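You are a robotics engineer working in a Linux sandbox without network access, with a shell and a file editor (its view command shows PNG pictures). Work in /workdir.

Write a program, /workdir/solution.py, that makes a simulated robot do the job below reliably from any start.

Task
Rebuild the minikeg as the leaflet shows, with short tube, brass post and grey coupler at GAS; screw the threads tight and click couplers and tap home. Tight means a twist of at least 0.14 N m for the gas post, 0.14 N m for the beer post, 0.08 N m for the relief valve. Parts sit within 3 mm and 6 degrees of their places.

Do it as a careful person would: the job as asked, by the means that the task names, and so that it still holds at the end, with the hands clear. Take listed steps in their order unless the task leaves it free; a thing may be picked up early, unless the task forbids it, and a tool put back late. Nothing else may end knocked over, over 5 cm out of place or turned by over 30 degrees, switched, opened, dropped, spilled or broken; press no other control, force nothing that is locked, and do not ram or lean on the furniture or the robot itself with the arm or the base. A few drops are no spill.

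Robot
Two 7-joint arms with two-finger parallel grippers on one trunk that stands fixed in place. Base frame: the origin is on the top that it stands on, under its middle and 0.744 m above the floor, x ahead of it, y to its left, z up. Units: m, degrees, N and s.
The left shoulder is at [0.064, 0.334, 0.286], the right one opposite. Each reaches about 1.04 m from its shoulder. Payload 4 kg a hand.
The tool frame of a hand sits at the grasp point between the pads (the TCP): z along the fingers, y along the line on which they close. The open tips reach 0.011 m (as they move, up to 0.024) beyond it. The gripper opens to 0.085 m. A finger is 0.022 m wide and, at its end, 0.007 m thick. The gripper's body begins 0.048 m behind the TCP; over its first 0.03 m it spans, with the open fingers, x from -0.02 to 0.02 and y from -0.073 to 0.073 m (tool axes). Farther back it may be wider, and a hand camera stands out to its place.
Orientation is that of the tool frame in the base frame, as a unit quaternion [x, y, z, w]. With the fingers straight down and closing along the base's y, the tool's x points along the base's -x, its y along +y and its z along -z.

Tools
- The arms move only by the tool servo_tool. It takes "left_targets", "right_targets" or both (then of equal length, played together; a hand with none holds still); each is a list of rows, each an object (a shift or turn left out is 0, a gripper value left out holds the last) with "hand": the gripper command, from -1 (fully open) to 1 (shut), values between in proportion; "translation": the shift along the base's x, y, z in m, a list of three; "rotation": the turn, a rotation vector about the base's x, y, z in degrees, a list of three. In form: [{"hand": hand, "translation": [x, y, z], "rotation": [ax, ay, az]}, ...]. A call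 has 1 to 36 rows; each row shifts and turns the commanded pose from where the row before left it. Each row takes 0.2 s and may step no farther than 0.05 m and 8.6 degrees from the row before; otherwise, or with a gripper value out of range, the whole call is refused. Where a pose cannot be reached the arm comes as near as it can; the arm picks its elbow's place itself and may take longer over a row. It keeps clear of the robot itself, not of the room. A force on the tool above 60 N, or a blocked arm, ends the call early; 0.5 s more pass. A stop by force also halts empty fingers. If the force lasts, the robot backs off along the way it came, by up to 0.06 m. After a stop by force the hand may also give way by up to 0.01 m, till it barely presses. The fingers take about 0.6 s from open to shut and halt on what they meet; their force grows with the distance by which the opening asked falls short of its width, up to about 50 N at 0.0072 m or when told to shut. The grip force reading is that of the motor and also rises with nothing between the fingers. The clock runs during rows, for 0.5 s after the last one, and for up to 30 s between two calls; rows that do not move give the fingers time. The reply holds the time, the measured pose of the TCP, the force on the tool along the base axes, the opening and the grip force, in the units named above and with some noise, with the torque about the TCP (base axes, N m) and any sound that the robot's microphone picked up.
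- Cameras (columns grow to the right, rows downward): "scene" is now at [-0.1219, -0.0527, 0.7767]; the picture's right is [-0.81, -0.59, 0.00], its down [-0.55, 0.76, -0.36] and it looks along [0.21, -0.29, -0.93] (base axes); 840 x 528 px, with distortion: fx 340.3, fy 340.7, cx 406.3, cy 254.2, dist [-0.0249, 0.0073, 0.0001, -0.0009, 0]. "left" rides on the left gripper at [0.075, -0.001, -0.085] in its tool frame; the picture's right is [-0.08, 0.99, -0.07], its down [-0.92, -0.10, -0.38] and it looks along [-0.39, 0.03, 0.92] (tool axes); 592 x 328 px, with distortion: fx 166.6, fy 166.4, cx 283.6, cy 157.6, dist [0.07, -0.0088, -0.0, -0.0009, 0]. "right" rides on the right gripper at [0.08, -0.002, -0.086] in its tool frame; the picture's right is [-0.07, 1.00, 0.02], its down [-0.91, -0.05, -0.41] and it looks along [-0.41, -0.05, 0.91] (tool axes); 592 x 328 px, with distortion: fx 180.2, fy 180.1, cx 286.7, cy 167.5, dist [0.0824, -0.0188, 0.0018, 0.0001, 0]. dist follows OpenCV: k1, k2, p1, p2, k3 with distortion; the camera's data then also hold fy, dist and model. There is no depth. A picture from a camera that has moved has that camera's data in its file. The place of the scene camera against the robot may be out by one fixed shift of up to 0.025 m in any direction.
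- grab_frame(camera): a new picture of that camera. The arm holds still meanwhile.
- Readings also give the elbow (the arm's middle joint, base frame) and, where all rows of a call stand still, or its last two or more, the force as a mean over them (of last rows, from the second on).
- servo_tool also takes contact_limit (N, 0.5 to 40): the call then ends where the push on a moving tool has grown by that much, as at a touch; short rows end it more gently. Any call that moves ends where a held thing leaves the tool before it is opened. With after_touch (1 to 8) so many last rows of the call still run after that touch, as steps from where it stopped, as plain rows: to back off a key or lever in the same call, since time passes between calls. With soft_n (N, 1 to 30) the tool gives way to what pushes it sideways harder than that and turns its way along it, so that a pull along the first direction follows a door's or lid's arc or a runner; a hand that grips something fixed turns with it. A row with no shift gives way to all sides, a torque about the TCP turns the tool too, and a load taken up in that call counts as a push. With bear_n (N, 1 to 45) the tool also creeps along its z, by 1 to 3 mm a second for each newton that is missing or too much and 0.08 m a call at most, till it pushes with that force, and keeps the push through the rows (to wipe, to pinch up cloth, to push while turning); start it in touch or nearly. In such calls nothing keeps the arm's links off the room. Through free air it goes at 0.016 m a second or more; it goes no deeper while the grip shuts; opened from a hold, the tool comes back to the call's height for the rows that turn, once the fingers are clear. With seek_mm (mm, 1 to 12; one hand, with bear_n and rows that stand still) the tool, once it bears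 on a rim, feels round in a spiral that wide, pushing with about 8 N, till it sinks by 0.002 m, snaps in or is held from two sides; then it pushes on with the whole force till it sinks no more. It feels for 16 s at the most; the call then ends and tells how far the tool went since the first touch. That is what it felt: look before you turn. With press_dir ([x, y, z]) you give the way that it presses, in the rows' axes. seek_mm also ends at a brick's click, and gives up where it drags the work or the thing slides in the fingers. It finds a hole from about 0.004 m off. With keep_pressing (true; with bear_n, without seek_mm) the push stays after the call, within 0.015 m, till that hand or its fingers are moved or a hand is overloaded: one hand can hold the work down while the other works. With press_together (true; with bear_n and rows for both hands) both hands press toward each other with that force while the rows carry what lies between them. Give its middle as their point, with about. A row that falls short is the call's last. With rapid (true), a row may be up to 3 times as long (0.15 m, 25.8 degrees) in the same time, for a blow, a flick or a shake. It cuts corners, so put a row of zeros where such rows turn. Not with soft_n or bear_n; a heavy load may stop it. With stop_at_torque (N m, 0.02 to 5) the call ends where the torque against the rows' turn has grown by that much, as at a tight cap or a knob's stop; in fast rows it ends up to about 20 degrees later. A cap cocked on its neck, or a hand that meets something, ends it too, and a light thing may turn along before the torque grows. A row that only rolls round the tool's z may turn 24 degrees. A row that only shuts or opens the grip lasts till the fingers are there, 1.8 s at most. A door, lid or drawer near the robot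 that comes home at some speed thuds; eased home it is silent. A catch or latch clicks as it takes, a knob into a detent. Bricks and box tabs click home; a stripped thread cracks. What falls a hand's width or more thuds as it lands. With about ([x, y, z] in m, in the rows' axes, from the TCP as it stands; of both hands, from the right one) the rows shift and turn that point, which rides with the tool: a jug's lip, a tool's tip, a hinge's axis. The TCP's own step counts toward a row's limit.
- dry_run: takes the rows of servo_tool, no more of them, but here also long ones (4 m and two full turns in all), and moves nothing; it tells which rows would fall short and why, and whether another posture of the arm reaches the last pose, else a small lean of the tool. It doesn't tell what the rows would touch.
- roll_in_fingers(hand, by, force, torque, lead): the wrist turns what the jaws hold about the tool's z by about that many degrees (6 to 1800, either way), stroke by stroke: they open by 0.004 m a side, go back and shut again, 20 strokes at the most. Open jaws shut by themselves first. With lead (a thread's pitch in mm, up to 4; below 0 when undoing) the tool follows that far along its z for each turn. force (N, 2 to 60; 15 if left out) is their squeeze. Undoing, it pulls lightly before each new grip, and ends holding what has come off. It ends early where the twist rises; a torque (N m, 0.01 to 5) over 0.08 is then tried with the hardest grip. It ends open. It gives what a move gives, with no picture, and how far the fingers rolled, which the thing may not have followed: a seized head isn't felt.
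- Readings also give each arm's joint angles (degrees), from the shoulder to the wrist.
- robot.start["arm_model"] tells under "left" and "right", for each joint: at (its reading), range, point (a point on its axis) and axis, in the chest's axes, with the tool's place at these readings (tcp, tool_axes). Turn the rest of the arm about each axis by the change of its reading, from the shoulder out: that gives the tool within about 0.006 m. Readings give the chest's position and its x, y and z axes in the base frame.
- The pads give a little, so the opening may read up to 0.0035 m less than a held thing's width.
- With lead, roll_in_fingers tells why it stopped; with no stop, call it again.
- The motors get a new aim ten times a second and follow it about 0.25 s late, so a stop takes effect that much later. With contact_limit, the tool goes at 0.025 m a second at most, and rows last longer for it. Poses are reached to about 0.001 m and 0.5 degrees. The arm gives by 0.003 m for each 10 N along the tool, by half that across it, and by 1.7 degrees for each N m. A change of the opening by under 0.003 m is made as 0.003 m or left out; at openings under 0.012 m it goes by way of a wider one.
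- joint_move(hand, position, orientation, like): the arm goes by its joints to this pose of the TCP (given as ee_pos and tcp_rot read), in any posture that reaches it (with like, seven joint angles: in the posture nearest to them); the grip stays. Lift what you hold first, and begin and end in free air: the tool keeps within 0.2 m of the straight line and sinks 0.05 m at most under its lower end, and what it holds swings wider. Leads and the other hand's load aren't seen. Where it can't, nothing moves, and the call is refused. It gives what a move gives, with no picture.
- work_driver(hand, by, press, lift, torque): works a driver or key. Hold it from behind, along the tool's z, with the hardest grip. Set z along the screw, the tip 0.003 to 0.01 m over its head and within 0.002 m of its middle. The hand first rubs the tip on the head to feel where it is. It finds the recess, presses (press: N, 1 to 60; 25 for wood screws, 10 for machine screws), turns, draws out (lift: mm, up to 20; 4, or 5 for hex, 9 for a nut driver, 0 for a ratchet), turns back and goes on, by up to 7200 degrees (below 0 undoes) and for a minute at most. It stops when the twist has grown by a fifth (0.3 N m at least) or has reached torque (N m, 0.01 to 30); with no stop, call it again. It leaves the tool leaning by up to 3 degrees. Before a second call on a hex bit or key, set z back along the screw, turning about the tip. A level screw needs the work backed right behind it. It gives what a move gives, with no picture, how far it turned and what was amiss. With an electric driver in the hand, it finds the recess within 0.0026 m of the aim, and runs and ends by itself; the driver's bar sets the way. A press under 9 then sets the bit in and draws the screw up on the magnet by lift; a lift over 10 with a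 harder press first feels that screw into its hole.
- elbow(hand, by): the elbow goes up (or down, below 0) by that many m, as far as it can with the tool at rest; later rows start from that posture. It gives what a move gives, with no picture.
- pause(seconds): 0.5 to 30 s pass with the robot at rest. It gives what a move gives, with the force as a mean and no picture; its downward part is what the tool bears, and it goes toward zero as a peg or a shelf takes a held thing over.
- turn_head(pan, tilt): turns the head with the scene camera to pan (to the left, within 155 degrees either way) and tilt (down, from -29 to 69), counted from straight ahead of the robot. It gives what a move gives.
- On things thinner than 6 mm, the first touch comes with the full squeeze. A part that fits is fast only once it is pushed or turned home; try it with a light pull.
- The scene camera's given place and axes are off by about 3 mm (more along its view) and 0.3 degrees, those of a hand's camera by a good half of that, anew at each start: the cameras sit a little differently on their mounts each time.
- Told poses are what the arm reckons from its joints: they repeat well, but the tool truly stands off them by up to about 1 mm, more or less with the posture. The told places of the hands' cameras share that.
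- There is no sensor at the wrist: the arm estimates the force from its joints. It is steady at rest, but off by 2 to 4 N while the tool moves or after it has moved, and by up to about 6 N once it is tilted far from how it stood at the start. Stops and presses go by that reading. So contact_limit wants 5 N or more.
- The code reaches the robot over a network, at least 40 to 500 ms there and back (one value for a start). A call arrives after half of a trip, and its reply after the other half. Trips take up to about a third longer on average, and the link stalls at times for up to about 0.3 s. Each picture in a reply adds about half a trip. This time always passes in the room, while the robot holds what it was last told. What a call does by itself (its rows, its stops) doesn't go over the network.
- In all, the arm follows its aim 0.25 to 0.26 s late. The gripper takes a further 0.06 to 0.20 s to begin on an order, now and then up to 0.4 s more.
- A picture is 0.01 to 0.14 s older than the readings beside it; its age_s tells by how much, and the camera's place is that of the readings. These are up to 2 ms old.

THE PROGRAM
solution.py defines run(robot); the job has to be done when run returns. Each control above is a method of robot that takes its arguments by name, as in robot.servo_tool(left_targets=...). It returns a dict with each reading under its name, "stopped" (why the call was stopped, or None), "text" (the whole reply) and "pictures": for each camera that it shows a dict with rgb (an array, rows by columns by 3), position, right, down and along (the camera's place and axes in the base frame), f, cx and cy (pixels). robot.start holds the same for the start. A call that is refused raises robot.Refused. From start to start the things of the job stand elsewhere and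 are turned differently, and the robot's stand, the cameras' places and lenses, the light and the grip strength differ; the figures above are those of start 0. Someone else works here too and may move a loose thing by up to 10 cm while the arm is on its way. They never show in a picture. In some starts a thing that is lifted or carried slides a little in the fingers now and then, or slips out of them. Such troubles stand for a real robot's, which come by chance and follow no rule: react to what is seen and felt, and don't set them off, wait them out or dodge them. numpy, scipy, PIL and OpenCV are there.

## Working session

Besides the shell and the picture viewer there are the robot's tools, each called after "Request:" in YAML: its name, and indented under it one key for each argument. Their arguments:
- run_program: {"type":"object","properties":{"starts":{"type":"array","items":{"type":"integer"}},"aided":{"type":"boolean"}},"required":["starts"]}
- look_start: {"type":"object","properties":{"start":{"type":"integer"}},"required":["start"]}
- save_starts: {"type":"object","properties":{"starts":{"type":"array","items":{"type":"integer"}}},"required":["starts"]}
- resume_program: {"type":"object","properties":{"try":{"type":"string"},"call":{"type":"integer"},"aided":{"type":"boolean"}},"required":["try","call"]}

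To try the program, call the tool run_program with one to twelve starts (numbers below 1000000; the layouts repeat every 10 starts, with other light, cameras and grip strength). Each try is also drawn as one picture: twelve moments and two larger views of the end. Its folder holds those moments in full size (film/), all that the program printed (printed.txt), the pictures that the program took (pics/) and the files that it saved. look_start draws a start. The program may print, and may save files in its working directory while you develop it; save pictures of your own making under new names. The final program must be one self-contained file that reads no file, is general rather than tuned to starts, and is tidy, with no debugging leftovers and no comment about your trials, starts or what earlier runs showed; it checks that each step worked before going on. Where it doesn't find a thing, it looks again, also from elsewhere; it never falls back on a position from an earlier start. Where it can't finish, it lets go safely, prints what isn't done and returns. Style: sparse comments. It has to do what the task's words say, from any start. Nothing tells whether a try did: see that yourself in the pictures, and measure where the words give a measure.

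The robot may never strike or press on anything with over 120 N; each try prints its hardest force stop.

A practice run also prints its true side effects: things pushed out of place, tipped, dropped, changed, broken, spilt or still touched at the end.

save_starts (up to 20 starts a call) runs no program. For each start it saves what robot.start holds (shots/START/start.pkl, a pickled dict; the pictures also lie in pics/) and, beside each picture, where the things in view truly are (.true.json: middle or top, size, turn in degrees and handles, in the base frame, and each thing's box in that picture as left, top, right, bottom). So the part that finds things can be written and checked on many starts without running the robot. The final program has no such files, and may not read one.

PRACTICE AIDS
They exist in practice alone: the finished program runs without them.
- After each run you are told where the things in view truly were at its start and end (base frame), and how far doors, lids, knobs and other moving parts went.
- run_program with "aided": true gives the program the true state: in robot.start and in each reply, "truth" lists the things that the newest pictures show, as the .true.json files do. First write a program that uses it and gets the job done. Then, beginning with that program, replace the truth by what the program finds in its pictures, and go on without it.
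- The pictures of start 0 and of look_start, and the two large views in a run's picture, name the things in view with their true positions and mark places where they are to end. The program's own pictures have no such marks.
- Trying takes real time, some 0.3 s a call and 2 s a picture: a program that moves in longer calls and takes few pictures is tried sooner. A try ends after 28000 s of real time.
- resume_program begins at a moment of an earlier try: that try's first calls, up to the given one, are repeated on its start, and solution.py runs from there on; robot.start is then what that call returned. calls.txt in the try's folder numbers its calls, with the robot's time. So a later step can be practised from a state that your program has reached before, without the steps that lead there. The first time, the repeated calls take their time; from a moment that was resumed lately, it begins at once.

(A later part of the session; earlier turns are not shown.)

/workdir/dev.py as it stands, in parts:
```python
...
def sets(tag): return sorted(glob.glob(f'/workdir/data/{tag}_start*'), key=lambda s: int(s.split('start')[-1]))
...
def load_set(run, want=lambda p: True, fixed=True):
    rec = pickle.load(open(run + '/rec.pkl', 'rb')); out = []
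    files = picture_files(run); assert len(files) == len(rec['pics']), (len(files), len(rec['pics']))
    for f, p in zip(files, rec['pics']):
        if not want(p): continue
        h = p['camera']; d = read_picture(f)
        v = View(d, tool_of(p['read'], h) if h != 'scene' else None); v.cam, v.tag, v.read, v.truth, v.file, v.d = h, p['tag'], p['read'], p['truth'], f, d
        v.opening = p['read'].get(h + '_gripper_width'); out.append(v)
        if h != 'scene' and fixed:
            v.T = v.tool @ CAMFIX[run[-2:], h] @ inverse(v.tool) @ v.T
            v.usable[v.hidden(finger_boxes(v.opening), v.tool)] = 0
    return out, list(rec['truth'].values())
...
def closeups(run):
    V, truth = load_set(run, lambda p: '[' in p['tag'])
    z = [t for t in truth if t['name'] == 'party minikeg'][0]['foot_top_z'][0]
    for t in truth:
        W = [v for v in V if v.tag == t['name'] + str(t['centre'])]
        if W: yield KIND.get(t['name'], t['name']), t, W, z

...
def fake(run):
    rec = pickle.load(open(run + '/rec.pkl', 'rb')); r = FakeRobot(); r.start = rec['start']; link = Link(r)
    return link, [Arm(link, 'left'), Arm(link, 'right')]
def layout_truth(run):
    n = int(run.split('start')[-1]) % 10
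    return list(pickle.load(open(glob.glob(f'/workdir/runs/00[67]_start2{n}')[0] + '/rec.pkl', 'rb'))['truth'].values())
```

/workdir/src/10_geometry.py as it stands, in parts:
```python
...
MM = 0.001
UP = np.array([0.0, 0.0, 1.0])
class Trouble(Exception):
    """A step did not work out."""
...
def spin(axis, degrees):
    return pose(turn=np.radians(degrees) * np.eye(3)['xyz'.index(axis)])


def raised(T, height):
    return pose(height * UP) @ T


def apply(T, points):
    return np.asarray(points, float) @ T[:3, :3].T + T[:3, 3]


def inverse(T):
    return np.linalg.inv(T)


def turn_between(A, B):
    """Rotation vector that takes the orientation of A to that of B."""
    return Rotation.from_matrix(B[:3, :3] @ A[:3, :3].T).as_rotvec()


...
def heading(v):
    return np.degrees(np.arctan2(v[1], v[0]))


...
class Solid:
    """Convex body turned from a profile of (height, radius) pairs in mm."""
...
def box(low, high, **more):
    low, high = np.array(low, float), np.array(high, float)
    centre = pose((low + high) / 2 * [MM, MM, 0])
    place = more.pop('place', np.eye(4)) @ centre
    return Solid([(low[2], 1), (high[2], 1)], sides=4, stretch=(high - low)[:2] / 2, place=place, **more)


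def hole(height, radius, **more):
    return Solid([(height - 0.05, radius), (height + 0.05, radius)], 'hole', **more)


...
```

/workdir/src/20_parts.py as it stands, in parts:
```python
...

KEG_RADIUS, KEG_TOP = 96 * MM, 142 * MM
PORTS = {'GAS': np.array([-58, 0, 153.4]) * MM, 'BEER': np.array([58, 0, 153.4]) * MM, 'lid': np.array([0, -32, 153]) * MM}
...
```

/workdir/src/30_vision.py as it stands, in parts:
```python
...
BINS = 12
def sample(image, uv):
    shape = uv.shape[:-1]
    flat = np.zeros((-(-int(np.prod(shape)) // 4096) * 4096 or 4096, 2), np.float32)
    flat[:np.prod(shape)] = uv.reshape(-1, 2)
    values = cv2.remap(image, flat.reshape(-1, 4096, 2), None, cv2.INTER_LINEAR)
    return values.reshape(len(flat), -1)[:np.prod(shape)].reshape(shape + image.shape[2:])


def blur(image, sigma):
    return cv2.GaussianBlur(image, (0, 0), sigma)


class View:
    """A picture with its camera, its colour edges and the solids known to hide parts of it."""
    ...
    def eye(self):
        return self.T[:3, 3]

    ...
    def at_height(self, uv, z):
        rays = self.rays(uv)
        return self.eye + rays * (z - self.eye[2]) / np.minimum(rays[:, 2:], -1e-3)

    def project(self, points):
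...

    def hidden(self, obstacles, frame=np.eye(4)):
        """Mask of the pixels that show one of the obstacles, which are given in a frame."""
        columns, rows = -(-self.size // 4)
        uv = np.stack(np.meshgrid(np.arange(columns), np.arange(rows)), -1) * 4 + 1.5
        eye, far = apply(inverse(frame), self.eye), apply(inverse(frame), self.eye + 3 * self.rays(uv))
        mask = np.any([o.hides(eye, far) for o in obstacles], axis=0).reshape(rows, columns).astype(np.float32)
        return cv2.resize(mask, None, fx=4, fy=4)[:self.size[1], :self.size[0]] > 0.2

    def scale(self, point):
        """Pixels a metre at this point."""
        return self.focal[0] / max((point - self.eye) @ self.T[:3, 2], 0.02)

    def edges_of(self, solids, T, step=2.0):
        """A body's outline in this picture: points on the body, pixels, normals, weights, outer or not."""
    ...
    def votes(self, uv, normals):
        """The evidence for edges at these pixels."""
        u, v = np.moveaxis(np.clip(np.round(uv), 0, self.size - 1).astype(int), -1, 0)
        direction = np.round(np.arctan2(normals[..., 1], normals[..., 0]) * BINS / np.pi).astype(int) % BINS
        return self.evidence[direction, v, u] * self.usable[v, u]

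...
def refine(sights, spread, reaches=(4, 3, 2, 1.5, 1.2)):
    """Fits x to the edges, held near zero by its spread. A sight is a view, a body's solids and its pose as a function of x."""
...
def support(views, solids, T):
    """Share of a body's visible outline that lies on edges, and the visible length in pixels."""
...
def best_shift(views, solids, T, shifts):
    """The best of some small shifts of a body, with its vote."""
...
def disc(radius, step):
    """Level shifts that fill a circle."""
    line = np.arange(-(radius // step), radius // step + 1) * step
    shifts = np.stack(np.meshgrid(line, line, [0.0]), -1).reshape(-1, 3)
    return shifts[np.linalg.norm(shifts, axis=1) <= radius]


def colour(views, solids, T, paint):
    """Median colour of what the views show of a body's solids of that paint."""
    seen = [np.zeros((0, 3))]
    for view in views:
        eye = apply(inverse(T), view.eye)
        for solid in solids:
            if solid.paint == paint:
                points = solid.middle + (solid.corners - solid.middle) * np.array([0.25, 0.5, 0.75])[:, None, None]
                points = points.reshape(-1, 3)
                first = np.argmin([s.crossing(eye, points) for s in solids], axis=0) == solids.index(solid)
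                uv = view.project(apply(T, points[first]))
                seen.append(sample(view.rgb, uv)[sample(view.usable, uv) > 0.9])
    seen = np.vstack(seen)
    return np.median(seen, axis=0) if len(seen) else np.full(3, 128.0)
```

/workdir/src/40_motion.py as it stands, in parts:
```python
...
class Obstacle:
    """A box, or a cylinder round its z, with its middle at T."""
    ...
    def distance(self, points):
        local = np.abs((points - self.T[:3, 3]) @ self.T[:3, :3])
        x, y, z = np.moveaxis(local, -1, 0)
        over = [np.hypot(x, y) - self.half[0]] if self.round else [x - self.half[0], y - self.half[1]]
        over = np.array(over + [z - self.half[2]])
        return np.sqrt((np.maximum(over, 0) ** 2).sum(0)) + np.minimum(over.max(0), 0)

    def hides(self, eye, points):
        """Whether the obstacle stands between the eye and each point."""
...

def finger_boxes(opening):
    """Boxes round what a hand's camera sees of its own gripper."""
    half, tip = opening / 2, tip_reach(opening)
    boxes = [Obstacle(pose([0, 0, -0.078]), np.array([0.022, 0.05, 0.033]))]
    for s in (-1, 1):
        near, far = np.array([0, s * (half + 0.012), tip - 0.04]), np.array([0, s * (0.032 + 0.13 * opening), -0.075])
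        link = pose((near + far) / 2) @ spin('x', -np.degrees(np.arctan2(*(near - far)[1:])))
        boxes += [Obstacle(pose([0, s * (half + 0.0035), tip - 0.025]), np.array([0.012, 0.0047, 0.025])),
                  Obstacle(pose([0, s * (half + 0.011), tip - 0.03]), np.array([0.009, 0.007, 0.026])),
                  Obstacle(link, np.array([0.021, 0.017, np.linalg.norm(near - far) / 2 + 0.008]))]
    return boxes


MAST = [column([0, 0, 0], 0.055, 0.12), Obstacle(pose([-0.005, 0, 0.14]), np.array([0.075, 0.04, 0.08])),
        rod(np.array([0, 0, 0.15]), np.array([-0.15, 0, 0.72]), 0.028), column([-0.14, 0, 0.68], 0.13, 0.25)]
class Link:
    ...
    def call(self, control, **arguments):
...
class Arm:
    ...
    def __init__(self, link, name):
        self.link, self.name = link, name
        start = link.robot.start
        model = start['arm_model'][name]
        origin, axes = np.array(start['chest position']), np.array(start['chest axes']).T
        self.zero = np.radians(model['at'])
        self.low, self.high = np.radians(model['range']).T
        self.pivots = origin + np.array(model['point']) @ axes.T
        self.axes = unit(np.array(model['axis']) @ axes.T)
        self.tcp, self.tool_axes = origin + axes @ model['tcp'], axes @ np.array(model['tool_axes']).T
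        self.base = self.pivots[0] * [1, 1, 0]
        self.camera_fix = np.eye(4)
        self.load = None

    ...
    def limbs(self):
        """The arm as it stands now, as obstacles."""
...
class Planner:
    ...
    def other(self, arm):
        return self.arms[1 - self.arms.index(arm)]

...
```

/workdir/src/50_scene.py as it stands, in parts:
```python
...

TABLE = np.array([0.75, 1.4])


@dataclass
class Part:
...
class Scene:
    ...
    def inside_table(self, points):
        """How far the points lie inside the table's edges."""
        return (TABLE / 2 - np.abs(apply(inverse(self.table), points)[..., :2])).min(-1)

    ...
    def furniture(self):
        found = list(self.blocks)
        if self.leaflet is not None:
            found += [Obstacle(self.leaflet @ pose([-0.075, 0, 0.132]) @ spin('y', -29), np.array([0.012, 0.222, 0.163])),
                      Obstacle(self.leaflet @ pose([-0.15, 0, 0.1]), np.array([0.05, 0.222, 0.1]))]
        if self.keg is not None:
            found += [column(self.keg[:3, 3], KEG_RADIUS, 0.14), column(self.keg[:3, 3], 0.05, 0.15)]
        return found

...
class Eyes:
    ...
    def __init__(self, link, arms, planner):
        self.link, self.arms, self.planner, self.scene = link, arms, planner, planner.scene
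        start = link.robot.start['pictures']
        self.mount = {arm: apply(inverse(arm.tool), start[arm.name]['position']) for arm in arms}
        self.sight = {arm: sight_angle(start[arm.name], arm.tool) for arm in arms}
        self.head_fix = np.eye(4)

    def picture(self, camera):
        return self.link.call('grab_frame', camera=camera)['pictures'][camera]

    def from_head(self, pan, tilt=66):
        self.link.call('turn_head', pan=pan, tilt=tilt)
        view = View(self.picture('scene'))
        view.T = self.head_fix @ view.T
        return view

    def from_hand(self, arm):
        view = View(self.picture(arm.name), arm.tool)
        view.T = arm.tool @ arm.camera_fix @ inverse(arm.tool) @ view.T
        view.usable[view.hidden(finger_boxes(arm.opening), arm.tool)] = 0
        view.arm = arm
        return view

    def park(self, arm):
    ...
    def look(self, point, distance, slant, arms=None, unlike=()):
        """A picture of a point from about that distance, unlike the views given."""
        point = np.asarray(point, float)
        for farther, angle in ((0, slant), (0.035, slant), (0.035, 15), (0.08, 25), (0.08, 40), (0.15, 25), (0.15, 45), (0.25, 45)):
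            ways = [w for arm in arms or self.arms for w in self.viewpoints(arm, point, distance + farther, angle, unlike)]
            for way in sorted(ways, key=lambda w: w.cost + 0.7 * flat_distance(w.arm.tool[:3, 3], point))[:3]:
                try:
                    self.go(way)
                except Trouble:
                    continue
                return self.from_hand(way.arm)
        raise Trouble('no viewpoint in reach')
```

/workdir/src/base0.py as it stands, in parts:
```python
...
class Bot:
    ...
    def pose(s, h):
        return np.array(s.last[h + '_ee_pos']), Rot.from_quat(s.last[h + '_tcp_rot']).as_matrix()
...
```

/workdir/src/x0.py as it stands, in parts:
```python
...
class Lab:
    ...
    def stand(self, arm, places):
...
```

View /workdir/v/a.png

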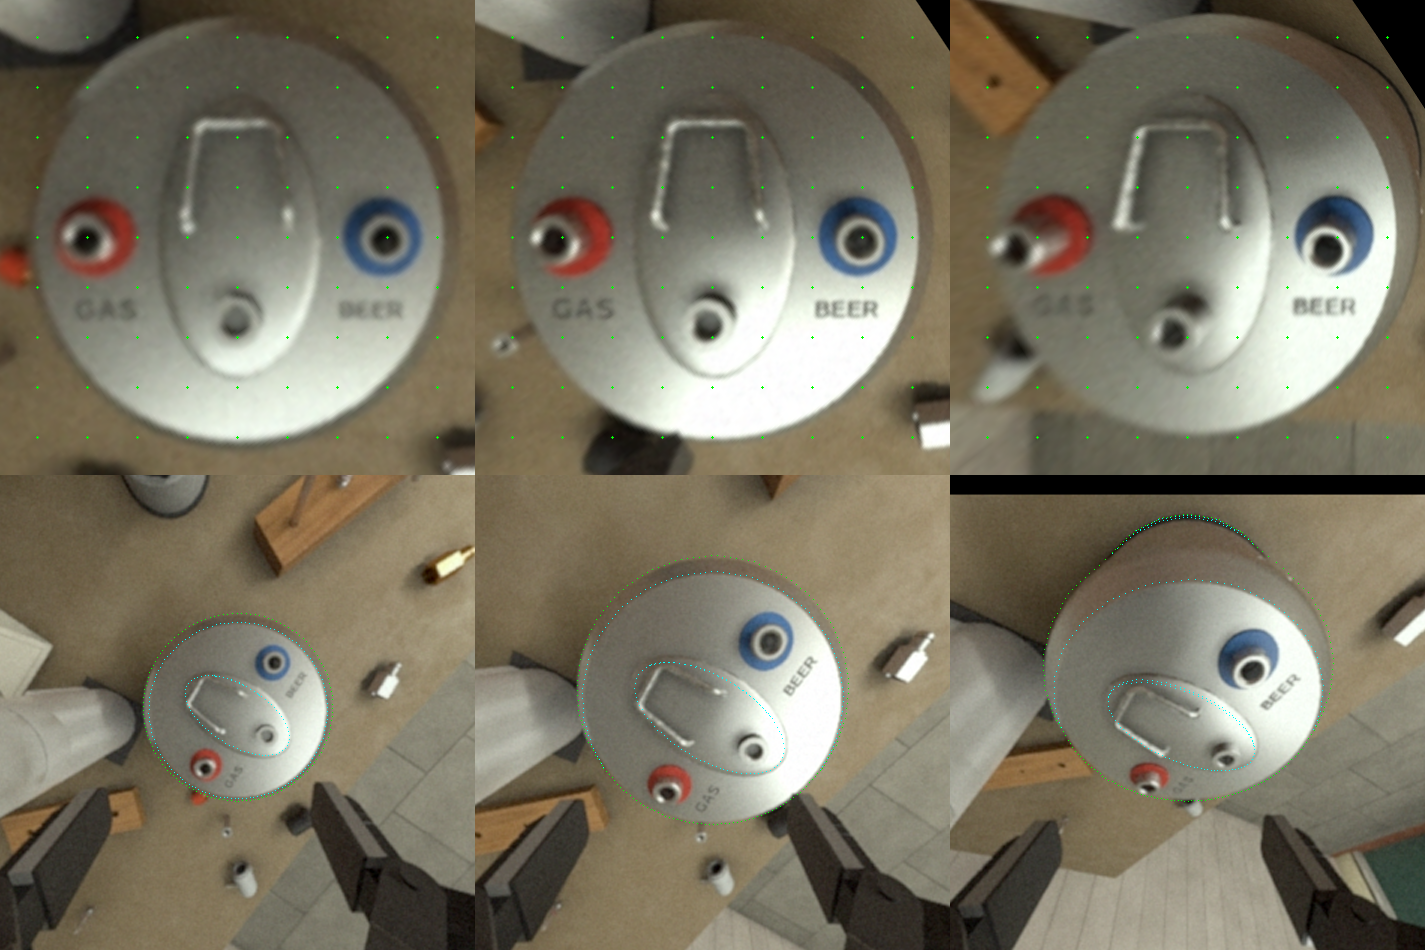

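```bash
cd /workdir; python3 - <<'E'
s=open('src/20_parts.py').read()
a=s.index("KEG_RADIUS, KEG_TOP")
s=s[:a]+'''# How deep a part may stand in a block's hole.
SINKS = {'relief valve': 8.8 * MM, 'short tube': 42 * MM, 'long tube': 125 * MM, 'poppet': 7.5 * MM, 'tap': 15 * MM}

PORTS = {'GAS': np.array([-58, 0, 0]) * MM, 'BEER': np.array([58, 0, 0]) * MM, 'lid': np.array([0, -32, 0]) * MM}


def port(name, paint):
    place = pose(PORTS[name])
    return [Solid([(141.4, 16), (142.2, 16)], paint, place=place),
            Solid([(142.2, 9.15), (152.3, 9.15), (153.4, 8)], place=place, weight=0.3), hole(152, 5.3, place=place)]


KEG_RADIUS, KEG_TOP = 96 * MM, 142 * MM
KEG_PORTS = port('GAS', 'red') + port('BEER', 'blue')
KEG_BODY = [Solid([(9, 94.5), (123, 94.5), (141.2, 83)], sides=48, weight=0.3), Solid([(0, 96), (9, 96)], 'black', 48, weight=0.3)]
KEG_LID = [Solid([(141.2, 1), (142, 1)], stretch=(32, 56), weight=0.3), hole(152, 5, place=pose(PORTS['lid']))]

TABLE = np.array([0.75, 1.4])
LEAFLET = [box([-1, -210, 0], [0, 210, 305], place=spin('y', -30))]
BLOCKS = np.array([[190, 60, 40], [190, 60, 20], [190, 20, 60], [190, 40, 60]]) * MM
'''
open('src/20_parts.py','w').write(s)

s=open('src/30_vision.py').read()
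a=s.index("    def hidden("); b=s.index("    def scale(")
s=s[:a]+'''    def mask(self, obstacles, level):
        """Marks as unusable the pixels in which one of the obstacles hides that level."""
        columns, rows = -(-self.size // 4)
        far = self.at_height(np.stack(np.meshgrid(np.arange(columns), np.arange(rows)), -1) * 4 + 1.5, level)
        hidden = np.any([o.hides(self.eye, far) for o in obstacles], axis=0).reshape(rows, columns).astype(np.float32)
        self.usable[cv2.resize(hidden, None, fx=4, fy=4)[:self.size[1], :self.size[0]] > 0.2] = 0

    def shows(self, points, within=np.inf):
        """Whether each point is in plain sight, and no farther off than that."""
        return (sample(self.usable, self.project(points)) > 0.9) & (np.linalg.norm(points - self.eye, axis=-1) < within)

'''+s[b:]
open('src/30_vision.py','w').write(s)

s=open('src/40_motion.py').read()
s=s.replace('def finger_boxes(opening):','def finger_boxes(tool, opening):').replace('''np.linalg.norm(near - far) / 2 + 0.008]))]
    return boxes''','''np.linalg.norm(near - far) / 2 + 0.008]))]
    return [Obstacle(tool @ b.T, b.half) for b in boxes]''')
s=s.replace("""        self.base = self.pivots[0] * [1, 1, 0]
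""","""        self.base = self.pivots[0] * [1, 1, 0]
        self.plate = Obstacle(pose(self.base - 0.01 * UP), np.array([0.052, 0.052, 0.012]))
""")
open('src/40_motion.py','w').write(s)

s=open('src/50_scene.py').read()
s=s.replace('''TABLE = np.array([0.75, 1.4])


''','')
s=s.replace('''    def from_head(self, pan, tilt=66):
        self.link.call('turn_head', pan=pan, tilt=tilt)
        view = View(self.picture('scene'))
        view.T = self.head_fix @ view.T
        return view

    def from_hand(self, arm):
        view = View(self.picture(arm.name), arm.tool)
        view.T = arm.tool @ arm.camera_fix @ inverse(arm.tool) @ view.T
        view.usable[view.hidden(finger_boxes(arm.opening), arm.tool)] = 0
        view.arm = arm
        return view
''','''    def from_head(self, pan):
        self.link.call('turn_head', pan=pan, tilt=66)
        view = View(self.picture('scene'))
        view.mask(MAST[:3] + [o for arm in self.arms for o in arm.limbs()], 0)
        return view

    def from_hand(self, arm, level):
        """A picture of things at that height."""
        view = View(self.picture(arm.name), arm.tool)
        view.T = arm.tool @ arm.camera_fix @ inverse(arm.tool) @ view.T
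        robot = finger_boxes(arm.tool, arm.opening) + arm.limbs()[:2] + self.planner.other(arm).limbs() + MAST[:3]
        view.mask(robot + self.scene.furniture(), level)
        view.arm = arm
        return view
''').replace("        self.head_fix = np.eye(4)\n","").replace("return self.from_hand(way.arm)","return self.from_hand(way.arm, point[2])")
s=s.replace("""pose([-0.075, 0, 0.132]) @ spin('y', -29), np.array([0.012, 0.222, 0.163])""","""pose([-0.077, 0, 0.132]) @ spin('y', -30), np.array([0.01, 0.22, 0.162])""")
open('src/50_scene.py','w').write(s)
s=open('dev.py').read()
s=s.replace("v.usable[v.hidden(finger_boxes(v.opening), v.tool)] = 0","v.mask(finger_boxes(v.tool, v.opening), 0)")
open('dev.py','w').write(s)
E
cat > src/56_room.py <<'E'


# ---------------------------------------------------------------- finding the big things

def level_grid(centre, half, step):
    """Level grid of points round a centre; its first index runs along x."""
    xs, ys = (np.arange(-h, h, step) for h in half)
    return np.stack(np.meshgrid(xs, ys, [0.0], indexing='ij'), -1)[:, :, 0] + centre


def shifted(image, cells):
    """The image as it reads so many cells farther along both axes."""
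    return cv2.warpAffine(image, np.float32([[1, 0, -cells[1]], [0, 1, -cells[0]]]), image.shape[::-1], flags=cv2.INTER_NEAREST)


def peaks(score, apart, count):
    """Indices of the highest local maxima."""
    tops = np.argwhere((score == cv2.dilate(score, np.ones((2 * apart + 1,) * 2))) & (score > 0))
    return [tuple(top) for top in tops[np.argsort(-score[tuple(tops.T)])[:count]]]


def best_poses(grid, yaws, score_at, apart, count):
    """The poses on a grid with the highest scores, where score_at(yaw) scores the whole grid."""
    best, best_yaw = np.full(grid.shape[:2], -np.inf, np.float32), np.zeros(grid.shape[:2])
    for yaw in yaws:
        score = score_at(yaw)
        best_yaw[score > best] = yaw
        best = np.maximum(best, score)
    return [(best[i], pose(grid[i]) @ spin('z', best_yaw[i])) for i in peaks(best, apart, count)]


def line_maps(views, grid, within=np.inf):
    """For each of BINS directions, the evidence that a level edge runs that way through each point of the grid."""
    total, count = np.zeros((BINS,) + grid.shape[:2], np.float32), np.zeros(grid.shape[:2], np.float32)
    for view in views:
        seen = view.shows(grid, within)
        uv = view.project(grid[seen])
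        along_x, along_y = (view.project(grid[seen] + 1e-4 * axis) - uv for axis in np.eye(3)[:2])
        for plane, angle in zip(total, np.arange(BINS) * np.pi / BINS):
            plane[seen] += view.votes(uv, (np.cos(angle) * along_x + np.sin(angle) * along_y)[:, ::-1] * [1, -1])
        count += seen
    return total / (count + 0.5)


def line_score(maps, step, lines, yaw):
    """Evidence, in metres of edge, for level lines given by their ends, turned by yaw and put at each grid point."""
    total = np.zeros(maps.shape[1:], np.float32)
    for ends in lines:
        a, b = np.array(ends) @ spin('z', yaw)[:2, :2].T
        length = np.linalg.norm(b - a)
        shares = (np.arange(int(20 * np.sqrt(length))) + 0.5) / int(20 * np.sqrt(length))
        plane = maps[int(round(heading(b - a) * BINS / 180)) % BINS]
        for share in shares:
            total += shifted(plane, (a + share * (b - a)) / step) * np.float32(length / len(shares))
    return total


def rectangle(size):
    corners = np.array([[1, 1], [-1, 1], [-1, -1], [1, -1]]) * size[:2] / 2
    return list(zip(corners, np.roll(corners, 1, 0)))


def fit_level(views, solids, T, spread, reaches=(4, 3, 2, 1.5, 1.2)):
    """Pose of an upright body fitted to the edges; spread is that of its x, y, z and turn."""
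    def place(x):
        return pose(x[:3]) @ T @ spin('z', x[3])
    return place(refine([(view, solids, place) for view in views], spread, reaches))


def likeliest(views, options, spread):
    """Options (solids, pose), fitted and sorted by their evidence; each comes with its share of outline on edges."""
    rated = []
    for solids, T in options:
        T = fit_level(views, solids, T, spread)
        share, length = support(views, solids, T)
        rated.append((np.sqrt(length) * (share - 0.2), share, solids, T))
    return [option[1:] for option in sorted(rated, key=lambda option: -option[0])]


def keg_by_rings(views):
    """Rough pose of the keg, from its red and blue rings."""
    step = 0.003
    grid = level_grid([0.3, 0, KEG_TOP], (0.5, 0.9), step)
    tint, count = np.zeros(grid.shape[:2], np.float32), np.full(grid.shape[:2], 1e-3, np.float32)
    for view in views:
        seen = view.shows(grid)
        red, _, blue = np.moveaxis(np.log(sample(view.rgb, view.project(grid)) + 10), -1, 0)
        tint, count = tint + seen * (red - blue), count + seen
    radius = np.hypot(*np.mgrid[-9:10, -9:10]) * step / MM
    ring, around = (np.abs(radius - middle) < 3.2 for middle in (13, 22))
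    rings = cv2.filter2D(tint / count, -1, (ring / ring.sum() - around / around.sum()).astype(np.float32))

    def score_at(yaw):
        gas = apply(spin('z', yaw), PORTS['GAS']) / step
        return np.minimum(shifted(rings, gas), -shifted(rings, -gas))
    solids = KEG_BODY + KEG_PORTS + KEG_LID
    options = [(solids, raised(T, -KEG_TOP)) for _, T in best_poses(grid, range(0, 360, 3), score_at, 5, 6)]
    share, _, T = likeliest(views, options, [0.01, 0.01, 0.015, 2])[0]
    if share < 0.25:
        raise Trouble('the keg is not in sight')
    return T


def find_table(views, scene):
    step = 0.004
    grid = level_grid([0.2, 0, scene.table_z], (0.9, 1.2), step)
    maps = line_maps(views, grid)

    def score_at(yaw):
        carried = [np.abs((spot - grid)[..., :2] @ spin('z', yaw)[:2, :2]) < TABLE / 2 for spot in (np.zeros(3), scene.keg[:3, 3])]
        return line_score(maps, step, rectangle(TABLE), yaw) * np.all(carried, axis=(0, 3))
    solids = [box([*-TABLE * 500, -0.1], [*TABLE * 500, 0])]
    options = [(solids, T) for _, T in best_poses(grid, np.arange(-15, 15.1, 0.5), score_at, 4, 4)]
    return likeliest(views, options, [0.005, 0.005, 0.003, 0.5])[0]


def find_leaflet(views, scene):
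    step = 0.004
    grid = level_grid(scene.table[:3, 3], (0.5, 0.8), step)
    back, _, height = apply(spin('y', -30), [0, 0, 0.305])
    foot, top = line_maps(views, grid), line_maps(views, grid + height * UP)
    on_table = scene.inside_table(grid) > 0.1

    def score_at(yaw):
        edges = [line_score(maps, step, [[(x, -0.21), (x, 0.21)]], yaw) for maps, x in ((foot, 0), (top, back))]
        return (edges[0] + cv2.dilate(edges[1], np.ones((3, 3)))) * on_table
    yaws = [heading(scene.table[:3, 0]) + side + turn for side in (0, 180) for turn in np.arange(-10, 10.1, 1)]
    options = []
    for _, T in best_poses(grid, yaws, score_at, 2, 12):
        slid = [T @ pose([0, y, 0]) for y in np.arange(-0.06, 0.061, 0.004)]
        options.append((LEAFLET, max(slid, key=lambda T: best_shift(views, LEAFLET, T, disc(0.005, 0.004))[0])))
    return likeliest(views, options, [0.005, 0.005, 0.003, 1])[0]


def find_blocks(views, scene):
    """The blocks in which parts may stand."""
    step = 0.0025
    grid = level_grid(scene.table[:3, 3], (0.45, 0.75), step)
    on_table = scene.inside_table(grid) > 0.03
    maps = {height: line_maps(views, grid + height * UP, 0.45) for height in set(BLOCKS[:, 2])}
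    options = []
    for size in BLOCKS:
        solids = [box([*-size[:2] * 500, 0], [*size[:2] * 500, size[2] * 1000])]
        poses = best_poses(grid, range(0, 180, 2), lambda yaw: line_score(maps[size[2]], step, rectangle(size), yaw) * on_table, 4, 5)
        options += [(solids, raised(T, -size[2])) for _, T in poses]
    blocks = []
    for share, solids, T in likeliest(views, options, [0.004, 0.004, 0.0005, 1.5]):
        half = np.ptp(solids[0].corners, axis=0) / 2
        spine = apply(T, np.linspace([-0.09, 0, 0.01], [0.09, 0, 0.01], 7))
        if share > 0.3 and all(block.distance(spine).min() > half[1] for block in blocks):
            blocks.append(Obstacle(raised(T, half[2]), half))
    return blocks[:2]


def busy_spots(views, scene, grid, step):
    """Places on the table where edges of all directions crowd in every view, the busiest first."""
    seen = []
    for view in views:
        strength = view.tensor[..., :1] + view.tensor[..., 2:]
        xx, xy, yy = np.moveaxis(blur(view.tensor / (strength + 20), 0.006 * view.focal[0] / (view.eye[2] - scene.table_z)), -1, 0)
        corners = (xx + yy) / 2 - 0.9 * np.hypot((xx - yy) / 2, xy)
        seen.append(np.where(view.shows(grid, 0.42), np.log(sample(corners, view.project(grid)) + 0.004) - np.log(0.004), np.nan))
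    score = np.nansum(seen, axis=0) / (np.isfinite(seen).sum(0) + 0.3)
    clear = scene.inside_table(grid) > 0.01
    for block in scene.blocks:
        clear &= block.distance(grid) > 0.002
    return [(score[i], grid[i]) for i in peaks(blur(score.astype(np.float32), 0.004 / step), int(0.012 / step), 60) if clear[i]]
E
cat > t14.py <<'E'
from dev import *
import time
ims=[]
for run in sets('013')[int(sys.argv[1])::2]:
    V,_=load_set(run); truth=layout_truth(run); link,arms=fake(run); V=[V[1],V[3],V[4]]
    for v in V:
        link.readings.update(v.read); v.mask(MAST[:3]+arms[0].limbs()+arms[1].limbs(),0)
    K=[t for t in truth if 'minikeg' in t['name']][0]; z=K['foot_top_z'][0]; KT=pose([*K['centre'][:2],z])@spin('z',K['yaw'])
    t=[t for t in truth if t['name']=='leaflet'][0]; L=pose([*t['centre'][:2],z])@spin('z',t['yaw']-90)@pose([0.0965,0,0])
    t0=time.time(); T=keg_by_rings(V); t1=time.time()
    S=KEG_BODY+KEG_PORTS+KEG_LID
    print(run[-2:],'keg',(T-KT)[:3,3]*1000,round(np.degrees(turn_between(KT,T))[2],1),round(support(V,S,T)[0],2),end=' ')
    for v in V: v.T=pose((KT-T)[:3,3])@v.T
    sc=Scene(); sc.keg=KT; sc.table_z=z
    s,TS,sc.table=find_table(V,sc); t2=time.time(); print('table',sc.table[:3,3],round(heading(sc.table[:3,0]),1),round(s,2),end=' ')
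    s,_,LT=find_leaflet(V,sc); print('leaf',(LT-L)[:3,3]*1000,round(np.degrees(turn_between(L,LT))[2],1),round(s,2),np.diff([t0,t1,t2,time.time()]))
    for v in (V[0],V[2]):
        im=v.rgb[...,::-1].astype(np.uint8).copy()
        for S_,T_ in ((TS,sc.table),(LEAFLET,LT)):
            for u in v.edges_of(S_,T_,6)[1]: cv2.circle(im,(int(u[0]),int(u[1])),1,(0,255,0),-1)
        ims.append(cv2.resize(im,None,fx=.45,fy=.45,interpolation=cv2.INTER_AREA))
cv2.imwrite(f'v/a{sys.argv[1]}.png',grid(ims,4))
E
export OMP_NUM_THREADS=1; python3 t14.py 0 > o1.txt 2>&1 & python3 t14.py 1 > o2.txt 2>&1; wait; cat o1.txt o2.txt
```

```text
t0 keg [ 3.34  7.43 14.33] 0.3 0.59 table [ 0.08 -0.3  -0.  ] -1.6 0.47 leaf [-0.58  1.97  8.65] 0.5 0.8 [0.55 2.58 0.89]
t2 keg [ 1.37 -0.84  4.97] -2.9 0.42 table [ 0.08 -0.32 -0.  ] 1.1 0.41 leaf [-6.46 -0.76  7.44] 0.4 0.67 [0.61 2.56 0.99]
t4 keg [ 2.57 -1.63 -1.42] 0.3 0.55 table [ 0.09 -0.31 -0.01] 4.1 0.53 leaf [ 2.98 -7.36  3.09] 0.5 0.87 [0.62 2.69 0.97]
Traceback (most recent call last):
  File "/workdir/t14.py", line 10, in <module>
    t0=time.time(); T=keg_by_rings(V); t1=time.time()
                      ~~~~~~~~~~~~^^^
  File "/workdir/src/56_room.py", line 100, in keg_by_rings
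    raise Trouble('the keg is not in sight')
dev.Trouble: the keg is not in sight
Traceback (most recent call last):
  File "/workdir/t14.py", line 10, in <module>
    t0=time.time(); T=keg_by_rings(V); t1=time.time()
                      ~~~~~~~~~~~~^^^
  File "/workdir/src/56_room.py", line 100, in keg_by_rings
    raise Trouble('the keg is not in sight')
dev.Trouble: the keg is not in sight
```

```bash
cd /workdir; cat > t15.py <<'E'
from dev import *
for run in sets('013'):
    V,_=load_set(run); truth=layout_truth(run); link,arms=fake(run); V=[V[1],V[3],V[4]]
    for v in V:
        link.readings.update(v.read); v.mask(MAST[:3]+arms[0].limbs()+arms[1].limbs(),0)
    V.append(View(link.robot.start['pictures']['scene']))
    K=[t for t in truth if 'minikeg' in t['name']][0]; z=K['foot_top_z'][0]; KT=pose([*K['centre'][:2],z])@spin('z',K['yaw'])
    print(run[-2:],end=' ')
    for v in V:
        try:
            T=keg_by_rings([v]); print((T-KT)[:3,3].round(3)*1000,round(support([v],KEG_BODY+KEG_PORTS+KEG_LID,T)[0],2),getattr(v,'d',{}).get('age_s'),end=' | ')
        except Exception as e: print('--',end=' | ')
    print()
E
python3 t15.py; cat data/013_start1/calls.txt | tail -10
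```

```text
t0 [-2.  8. 18.] 0.72 0.049 | [ 1. 11. 19.] 0.67 0.048 | [ 0.  9. 20.] 0.71 0.035 | [-1.  8. 17.] 0.69 None | 
t1 -- | [ 8. 11. 16.] 0.67 0.033 | [ 6.  6. 16.] 0.73 0.049 | -- | 
t2 [-8.  2. 15.] 0.64 0.119 | -- | [-1.  3. 14.] 0.62 0.115 | [-4.  2. 14.] 0.64 None | 
t3 [-2. -5.  9.] 0.67 0.045 | [-6.  1. 10.] 0.66 0.033 | [-3. -1. 11.] 0.68 0.045 | [-3. -1. 11.] 0.67 None | 
t4 [-2. -2.  5.] 0.68 0.024 | [-4.  4.  8.] 0.66 0.031 | [-1.  1.  6.] 0.67 0.047 | [-1. -1.  7.] 0.66 None | 
t5 [ 1. 11.  8.] 0.66 0.017 | [-2. 10.  9.] 0.64 0.015 | [-1. 12.  8.] 0.67 0.017 | [ 1. 12.  8.] 0.65 None | 
t6 [  -8. -109.    9.] 0.26 0.05 | [ 5. 12. 12.] 0.6 0.051 | -- | -- | 
t7 [-3.  6.  7.] 0.65 0.041 | -- | [-1.  6.  7.] 0.66 0.049 | [-2.  6.  7.] 0.66 None | 
t8 [-1. 11.  7.] 0.7 0.1 | -- | [-2.  9.  7.] 0.7 0.124 | [-1. 10.  6.] 0.71 None | 
t9 [-4. -6.  5.] 0.69 0.044 | [-3. -5.  9.] 0.66 0.015 | [-3. -6.  7.] 0.71 0.043 | [-3. -6.  6.] 0.69 None | 
10 [-11.   2.   4.] 0.71 0.023 | -- | [-11.  -1.   4.] 0.69 0.048 | [-11.   1.   3.] 0.68 None | 
13 [-8.  4.  9.] 0.64 0.055 | [-8.  4. 11.] 0.66 0.054 | [-8.  4.  9.] 0.66 0.023 | [-8.  4.  9.] 0.66 None | 
6 13.8 s turn_head
7 14.0 s grab_frame
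8 15.9 s turn_head
9 16.1 s grab_frame
10 19.3 s turn_head
11 19.4 s grab_frame
12 21.4 s turn_head
13 21.6 s grab_frame
14 23.6 s turn_head
15 23.7 s grab_frame
```

```bash
cd /workdir; python3 - <<'E'
s=open('src/56_room.py').read()
a=s.index("def keg_by_rings"); b=s.index("def find_table")
s=s[:a]+'''def keg_by_rings(view, near, half):
    """The keg by its red and blue rings, within half (x, y) of a place: the share of its outline on edges, and its pose."""
    step = 0.0025
    grid = level_grid(near + KEG_TOP * UP, half, step)
    red, _, blue = np.moveaxis(np.log(sample(view.rgb, view.project(grid)) + 10), -1, 0)
    x, y = np.mgrid[-11:12, -11:12] * step / MM
    contrasts = []
    for sector in range(5):
        within = np.cos(np.arctan2(y, x) - 0.4 * np.pi * sector) > 0.6
        ring, around = (within & (np.abs(np.hypot(x, y) - middle) < 3.2) for middle in (13, 21.5))
        contrasts.append(cv2.filter2D(red - blue, -1, (ring / ring.sum() - around / around.sum()).astype(np.float32)))
    contrasts = np.sort(contrasts, axis=0) * view.shows(grid)
    reds, blues = contrasts[:2].mean(0), -contrasts[-2:].mean(0)

    def score_at(yaw):
        gas = apply(spin('z', yaw), PORTS['GAS']) / step
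        return np.minimum(shifted(reds, gas), shifted(blues, -gas))
    solids = KEG_BODY + KEG_PORTS + KEG_LID
    options = [(solids, raised(T, -KEG_TOP)) for _, T in best_poses(grid, range(0, 360, 3), score_at, 3, 8)]
    DBG.append([(round(float(s), 2), T[:2, 3].round(2)) for s, T in best_poses(grid, range(0, 360, 3), score_at, 3, 3)])
    return likeliest([view], options, [0.01, 0.01, 0.015, 2], (6, 4, 3, 2, 1.5, 1.2))[0][::2] if options else (0, None)


'''+s[b:]
s=s.replace("def likeliest(views, options, spread):","def likeliest(views, options, *fitting):").replace("T = fit_level(views, solids, T, spread)","T = fit_level(views, solids, T, *fitting)")
open('src/56_room.py','w').write(s)
s=open('t15.py').read()
s=s.replace("from dev import *","from dev import *\nimport dev; dev.DBG=DBG=[]").replace("T=keg_by_rings([v]);","s,T=keg_by_rings(v,np.array([.3,0,0]),(.5,.9));").replace("getattr(v,'d',{}).get('age_s')","[a for a,b in DBG[-1]]")
open('t15.py','w').write(s)
E
python3 t15.py
```

```text
t0 [  45. -102.    3.] 0.29 [0.08, 0.08, 0.07] | [ 1. 11. 20.] 0.67 [0.14, 0.14, 0.08] | [ 0.  9. 20.] 0.71 [0.1, 0.1, 0.08] | [-1.  8. 17.] 0.69 [0.07, 0.06, 0.06] | 
t1 [ 1.  4. 15.] 0.72 [0.14, 0.08, 0.07] | [ 8. 11. 16.] 0.67 [0.15, 0.14, 0.14] | [ 6.  7. 17.] 0.73 [0.12, 0.1, 0.1] | [ 4.  5. 16.] 0.71 [0.14, 0.09, 0.08] | 
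t2 [-8.  2. 15.] 0.64 [0.11, 0.11, 0.06] | [-101.  290.   -5.] 0.16 [0.06, 0.06, 0.05] | [-2.  5. 16.] 0.63 [0.13, 0.08, 0.07] | [-5.  2. 16.] 0.64 [0.11, 0.08, 0.07] | 
t3 [-2. -5.  9.] 0.67 [0.31, 0.09, 0.09] | [-6.  1. 11.] 0.66 [0.3, 0.3, 0.09] | [-3. -1. 11.] 0.68 [0.3, 0.1, 0.09] | [-3. -1. 11.] 0.67 [0.34, 0.09, 0.09] | 
t4 [-2. -2.  6.] 0.68 [0.12, 0.12, 0.11] | [-5.  4.  8.] 0.66 [0.13, 0.08, 0.07] | [-1.  1.  6.] 0.67 [0.16, 0.16, 0.08] | [-1. -1.  7.] 0.66 [0.14, 0.08, 0.08] | 
t5 [ 0. 11.  8.] 0.66 [0.12, 0.12, 0.08] | [-2. 10.  9.] 0.64 [0.14, 0.14, 0.11] | [-1. 12.  8.] 0.67 [0.14, 0.14, 0.12] | [ 0. 12.  8.] 0.65 [0.13, 0.13, 0.11] | 
t6 [  64. -104.    6.] 0.19 [0.07, 0.06, 0.06] | [9. 9. 8.] 0.58 [0.09, 0.07, 0.07] | [  15. -165.    6.] 0.19 [0.08, 0.08, 0.07] | [  12. -119.   -2.] 0.17 [0.08, 0.08, 0.08] | 
t7 [-3.  6.  7.] 0.65 [0.17, 0.08, 0.07] | [-15. 309.  27.] 0.14 [0.08, 0.08, 0.07] | [-1.  7.  7.] 0.66 [0.19, 0.08, 0.08] | [-2.  6.  7.] 0.66 [0.16, 0.16, 0.13] | 
t8 [-1. 11.  7.] 0.7 [0.17, 0.11, 0.1] | [-168. 1142.    5.] 0.18 [0.09, 0.05, 0.05] | [-3.  9.  7.] 0.7 [0.17, 0.14, 0.09] | [-2. 10.  7.] 0.71 [0.17, 0.12, 0.09] | 
t9 [-4. -6.  6.] 0.69 [0.08, 0.08, 0.08] | [-3. -5. 10.] 0.66 [0.18, 0.07, 0.05] | [-3. -6.  7.] 0.71 [0.11, 0.11, 0.07] | [-3. -6.  6.] 0.69 [0.08, 0.08, 0.08] | 
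10 [-11.   2.   5.] 0.72 [0.1, 0.1, 0.1] | [44. 26. -3.] 0.2 [0.08, 0.08, 0.07] | [-11.  -1.   5.] 0.69 [0.14, 0.14, 0.14] | [-11.   1.   3.] 0.68 [0.11, 0.11, 0.09] | 
13 [-8.  4.  9.] 0.64 [0.31, 0.08, 0.07] | [-9.  4. 11.] 0.66 [0.28, 0.28, 0.1] | [-8.  4.  9.] 0.66 [0.35, 0.11, 0.09] | [-8.  4.  9.] 0.66 [0.37, 0.1, 0.09] | 
```

```bash
cd /workdir; python3 - <<'E'
s=open('src/56_room.py').read()
a=s.index("def keg_by_rings"); b=s.index("def find_table")
s=s[:a]+'''def find_keg(view, solids, near, half, height_spread):
    """The keg within half (x, y) of a place: the share of its outline that lies on edges, and its pose."""
    step = 0.003
    grid = level_grid(near + KEG_TOP * UP, half, step)
    maps = line_maps([view], grid)
    angles = np.arange(2 * BINS) * np.pi / BINS
    rims = [sum(shifted(maps[i % BINS], radius / step * np.array([np.sin(a), -np.cos(a)])) for i, a in enumerate(angles))
            for radius in np.arange(0.078, 0.0901, 0.002)]
    bodies = [(KEG_BODY, pose(grid[i] - KEG_TOP * UP)) for i in peaks(np.max(rims, axis=0), 2, 6)]
    options = []
    for _, _, T in likeliest([view], bodies, [0.01, 0.01, height_spread, 0.01], (6, 4, 3, 2, 1.5))[:3]:
        turned = [best_shift([view], solids[len(KEG_BODY):], T @ spin('z', yaw), disc(0.005, 0.0015)) for yaw in range(0, 360, 4)]
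        T = max(turned, key=lambda option: option[0])[1]
        options += [(solids, T), (solids, T @ spin('z', 180))]

    def gas_is_redder(T):
        red, blue = (np.log(colour([view], solids, T, paint) + 10) for paint in ('red', 'blue'))
        return np.tanh(10 * (red - blue) @ [1, 0, -1])
    found = [(share, T) for share, _, T in likeliest([view], options, [0.005, 0.005, height_spread, 2])]
    DBG.append([(round(float(s), 2), round(float(gas_is_redder(T)), 1)) for s, T in found])
    return max(found, key=lambda option: option[0] + 0.05 * gas_is_redder(option[1]), default=(0, None))


'''+s[b:]
open('src/56_room.py','w').write(s)
s=open('src/30_vision.py').read()
s=s.replace("np.array([0.25, 0.5, 0.75])[:, None, None]","np.array([0.3, 0.55, 0.8])[:, None, None]")
open('src/30_vision.py','w').write(s)
s=open('t15.py').read()
s=s.replace("keg_by_rings(v,np.array([.3,0,0]),(.5,.9))","find_keg(v,KEG_BODY+KEG_PORTS+KEG_LID,np.array([.3,0,0]),(.5,.9),.015)").replace("round(support([v],KEG_BODY+KEG_PORTS+KEG_LID,T)[0],2),[a for a,b in DBG[-1]]","round(np.degrees(turn_between(KT,T))[2]),round(s,2)").replace("except Exception","except Trouble")
open('t15.py','w').write(s)
E
time python3 t15.py
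```

```text
t0 [-2.  8. 19.] 0 0.72 | [ 1. 11. 20.] 0 0.67 | [-0.  9. 21.] 0 0.72 | [-1.  8. 17.] 0 0.69 | 
t1 [ 1.  4. 15.] 1 0.72 | [ 7. 11. 17.] 1 0.67 | [ 6.  7. 17.] 0 0.73 | [ 4.  5. 17.] 0 0.71 | 
t2 [-8.  2. 16.] 0 0.64 | [-70.  63.   6.] -108 0.31 | [-3.  5. 17.] 0 0.63 | [-5.  2. 16.] 0 0.64 | 
t3 [-3. -5. 10.] 0 0.67 | [-6.  1. 11.] 0 0.67 | [-3. -1. 11.] 0 0.68 | [-3. -1. 11.] 0 0.67 | 
t4 [-2. -2.  6.] 0 0.68 | [-5.  4.  8.] 0 0.66 | [-1.  1.  6.] 0 0.67 | [-1. -1.  6.] 0 0.66 | 
t5 [ 1. 11.  8.] 0 0.65 | [-2. 10.  9.] 0 0.64 | [-1. 12.  8.] 0 0.67 | [ 1. 11.  8.] 0 0.65 | 
t6 [ 5.  4. 13.] -1 0.62 | [ 2. 14. 17.] -1 0.61 | [ 7.  9. 14.] -1 0.63 | [ 6.  5. 13.] -1 0.63 | 
t7 [-3.  6.  7.] 0 0.65 | [ 5.  4. -0.] 0 0.61 | [-1.  7.  8.] 0 0.66 | [-2.  6.  8.] 0 0.66 | 
t8 [-1. 11.  7.] 0 0.7 | [ 7.  1. -7.] 2 0.64 | [-3. 10.  7.] 0 0.7 | [-2. 10.  7.] 0 0.71 | 
t9 [-4. -6.  5.] 1 0.69 | [-3. -5. 11.] 1 0.66 | [-3. -6.  7.] 1 0.71 | [-3. -6.  6.] 1 0.69 | 
10 [-11.   2.   5.] 0 0.71 | [-10.  -2.   8.] 0 0.64 | [-11.  -1.   5.] 0 0.69 | [-10.   1.   3.] 0 0.68 | 
13 [-9.  4. 10.] 0 0.64 | [-9.  4. 12.] 0 0.66 | [-9.  4. 10.] 0 0.66 | [-9.  4. 10.] 0 0.66 | 
real	0m52.354s
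user	0m56.383s
sys	0m1.075s
```

```bash
cd /workdir; sed -i '/DBG.append/d' src/56_room.py; python3 - <<'E'
s=open('t14.py').read()
a=s.index("    t0=time.time(); T="); b=s.index("    sc=Scene()")
s=s[:a]+'''    t0=time.time(); F=[find_keg(v,KEG_BODY+KEG_PORTS+KEG_LID,np.array([.3,0,0]),(.5,.9),.015) for v in V]; t1=time.time(); print(run[-2:],end=' ')
    best=max(F,key=lambda f:f[0])[1]
    for v,(s,T) in zip(V,F): v.T=pose((KT-(T if s>.45 else best))[:3,3])@v.T
'''+s[b:]
open('t14.py','w').write(s)
E
export OMP_NUM_THREADS=1; python3 t14.py 0 > o1.txt 2>&1 & python3 t14.py 1 > o2.txt 2>&1; wait; cat o1.txt o2.txt; python3 -c "
import cv2,numpy as np
cv2.imwrite('v/a.png',np.vstack([cv2.imread('v/a0.png'),cv2.imread('v/a1.png')]))"
```

```text
t0 table [ 0.07 -0.31  0.  ] -1.4 0.62 leaf [4.11 0.26 2.52] 0.6 0.88 [3.21 2.95 1.04]
t2 table [ 0.05 -0.31 -0.  ] 1.1 0.35 leaf [ 2.76  0.63 -1.39] 0.5 0.83 [3.08 2.82 1.06]
t4 table [ 0.09 -0.32  0.  ] 4.0 0.63 leaf [ 6.61 -5.06 -0.51] 0.5 0.86 [3.07 2.93 1.  ]
t6 table [ 0.14 -0.3  -0.01] -1.5 0.69 leaf [ 1.68 -0.8  -0.47] -0.1 0.88 [3.05 2.84 1.07]
t8 table [ 0.15 -0.3  -0.01] 1.7 0.7 leaf [-192.81   -0.37   -4.58] -0.4 0.42 [2.95 2.76 1.07]
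10 table [ 0.07 -0.3  -0.  ] -1.5 0.62 leaf [ 2.89 -5.86 -5.44] 0.5 0.87 [2.9  2.96 1.1 ]
t1 table [ 0.07 -0.25 -0.01] -5.1 0.61 leaf [ 3.13 -2.41 -0.74] 0.4 0.88 [3.01 2.86 1.05]
t3 table [ 0.32 -0.04  0.  ] 4.4 0.64 leaf [ 6.17  0.74 -6.14] -0.1 0.77 [3.11 2.87 1.07]
t5 table [ 0.07 -0.19  0.  ] -5.0 0.69 leaf [ 2.61 -1.4  -1.38] 0.4 0.83 [3.06 2.92 1.04]
t7 table [ 0.09 -0.26  0.  ] -0.2 0.66 leaf [ 3.01 -2.63 -1.73] 0.4 0.85 [2.99 2.83 1.06]
t9 table [ 0.15 -0.29 -0.  ] 1.8 0.72 leaf [-191.53  -16.16    0.21] 0.1 0.42 [2.98 2.74 1.05]
13 table [ 0.34 -0.25  0.  ] 4.1 0.6 leaf [ 5.03  0.09 -3.79] -0.2 0.79 [2.97 2.81 1.1 ]
```

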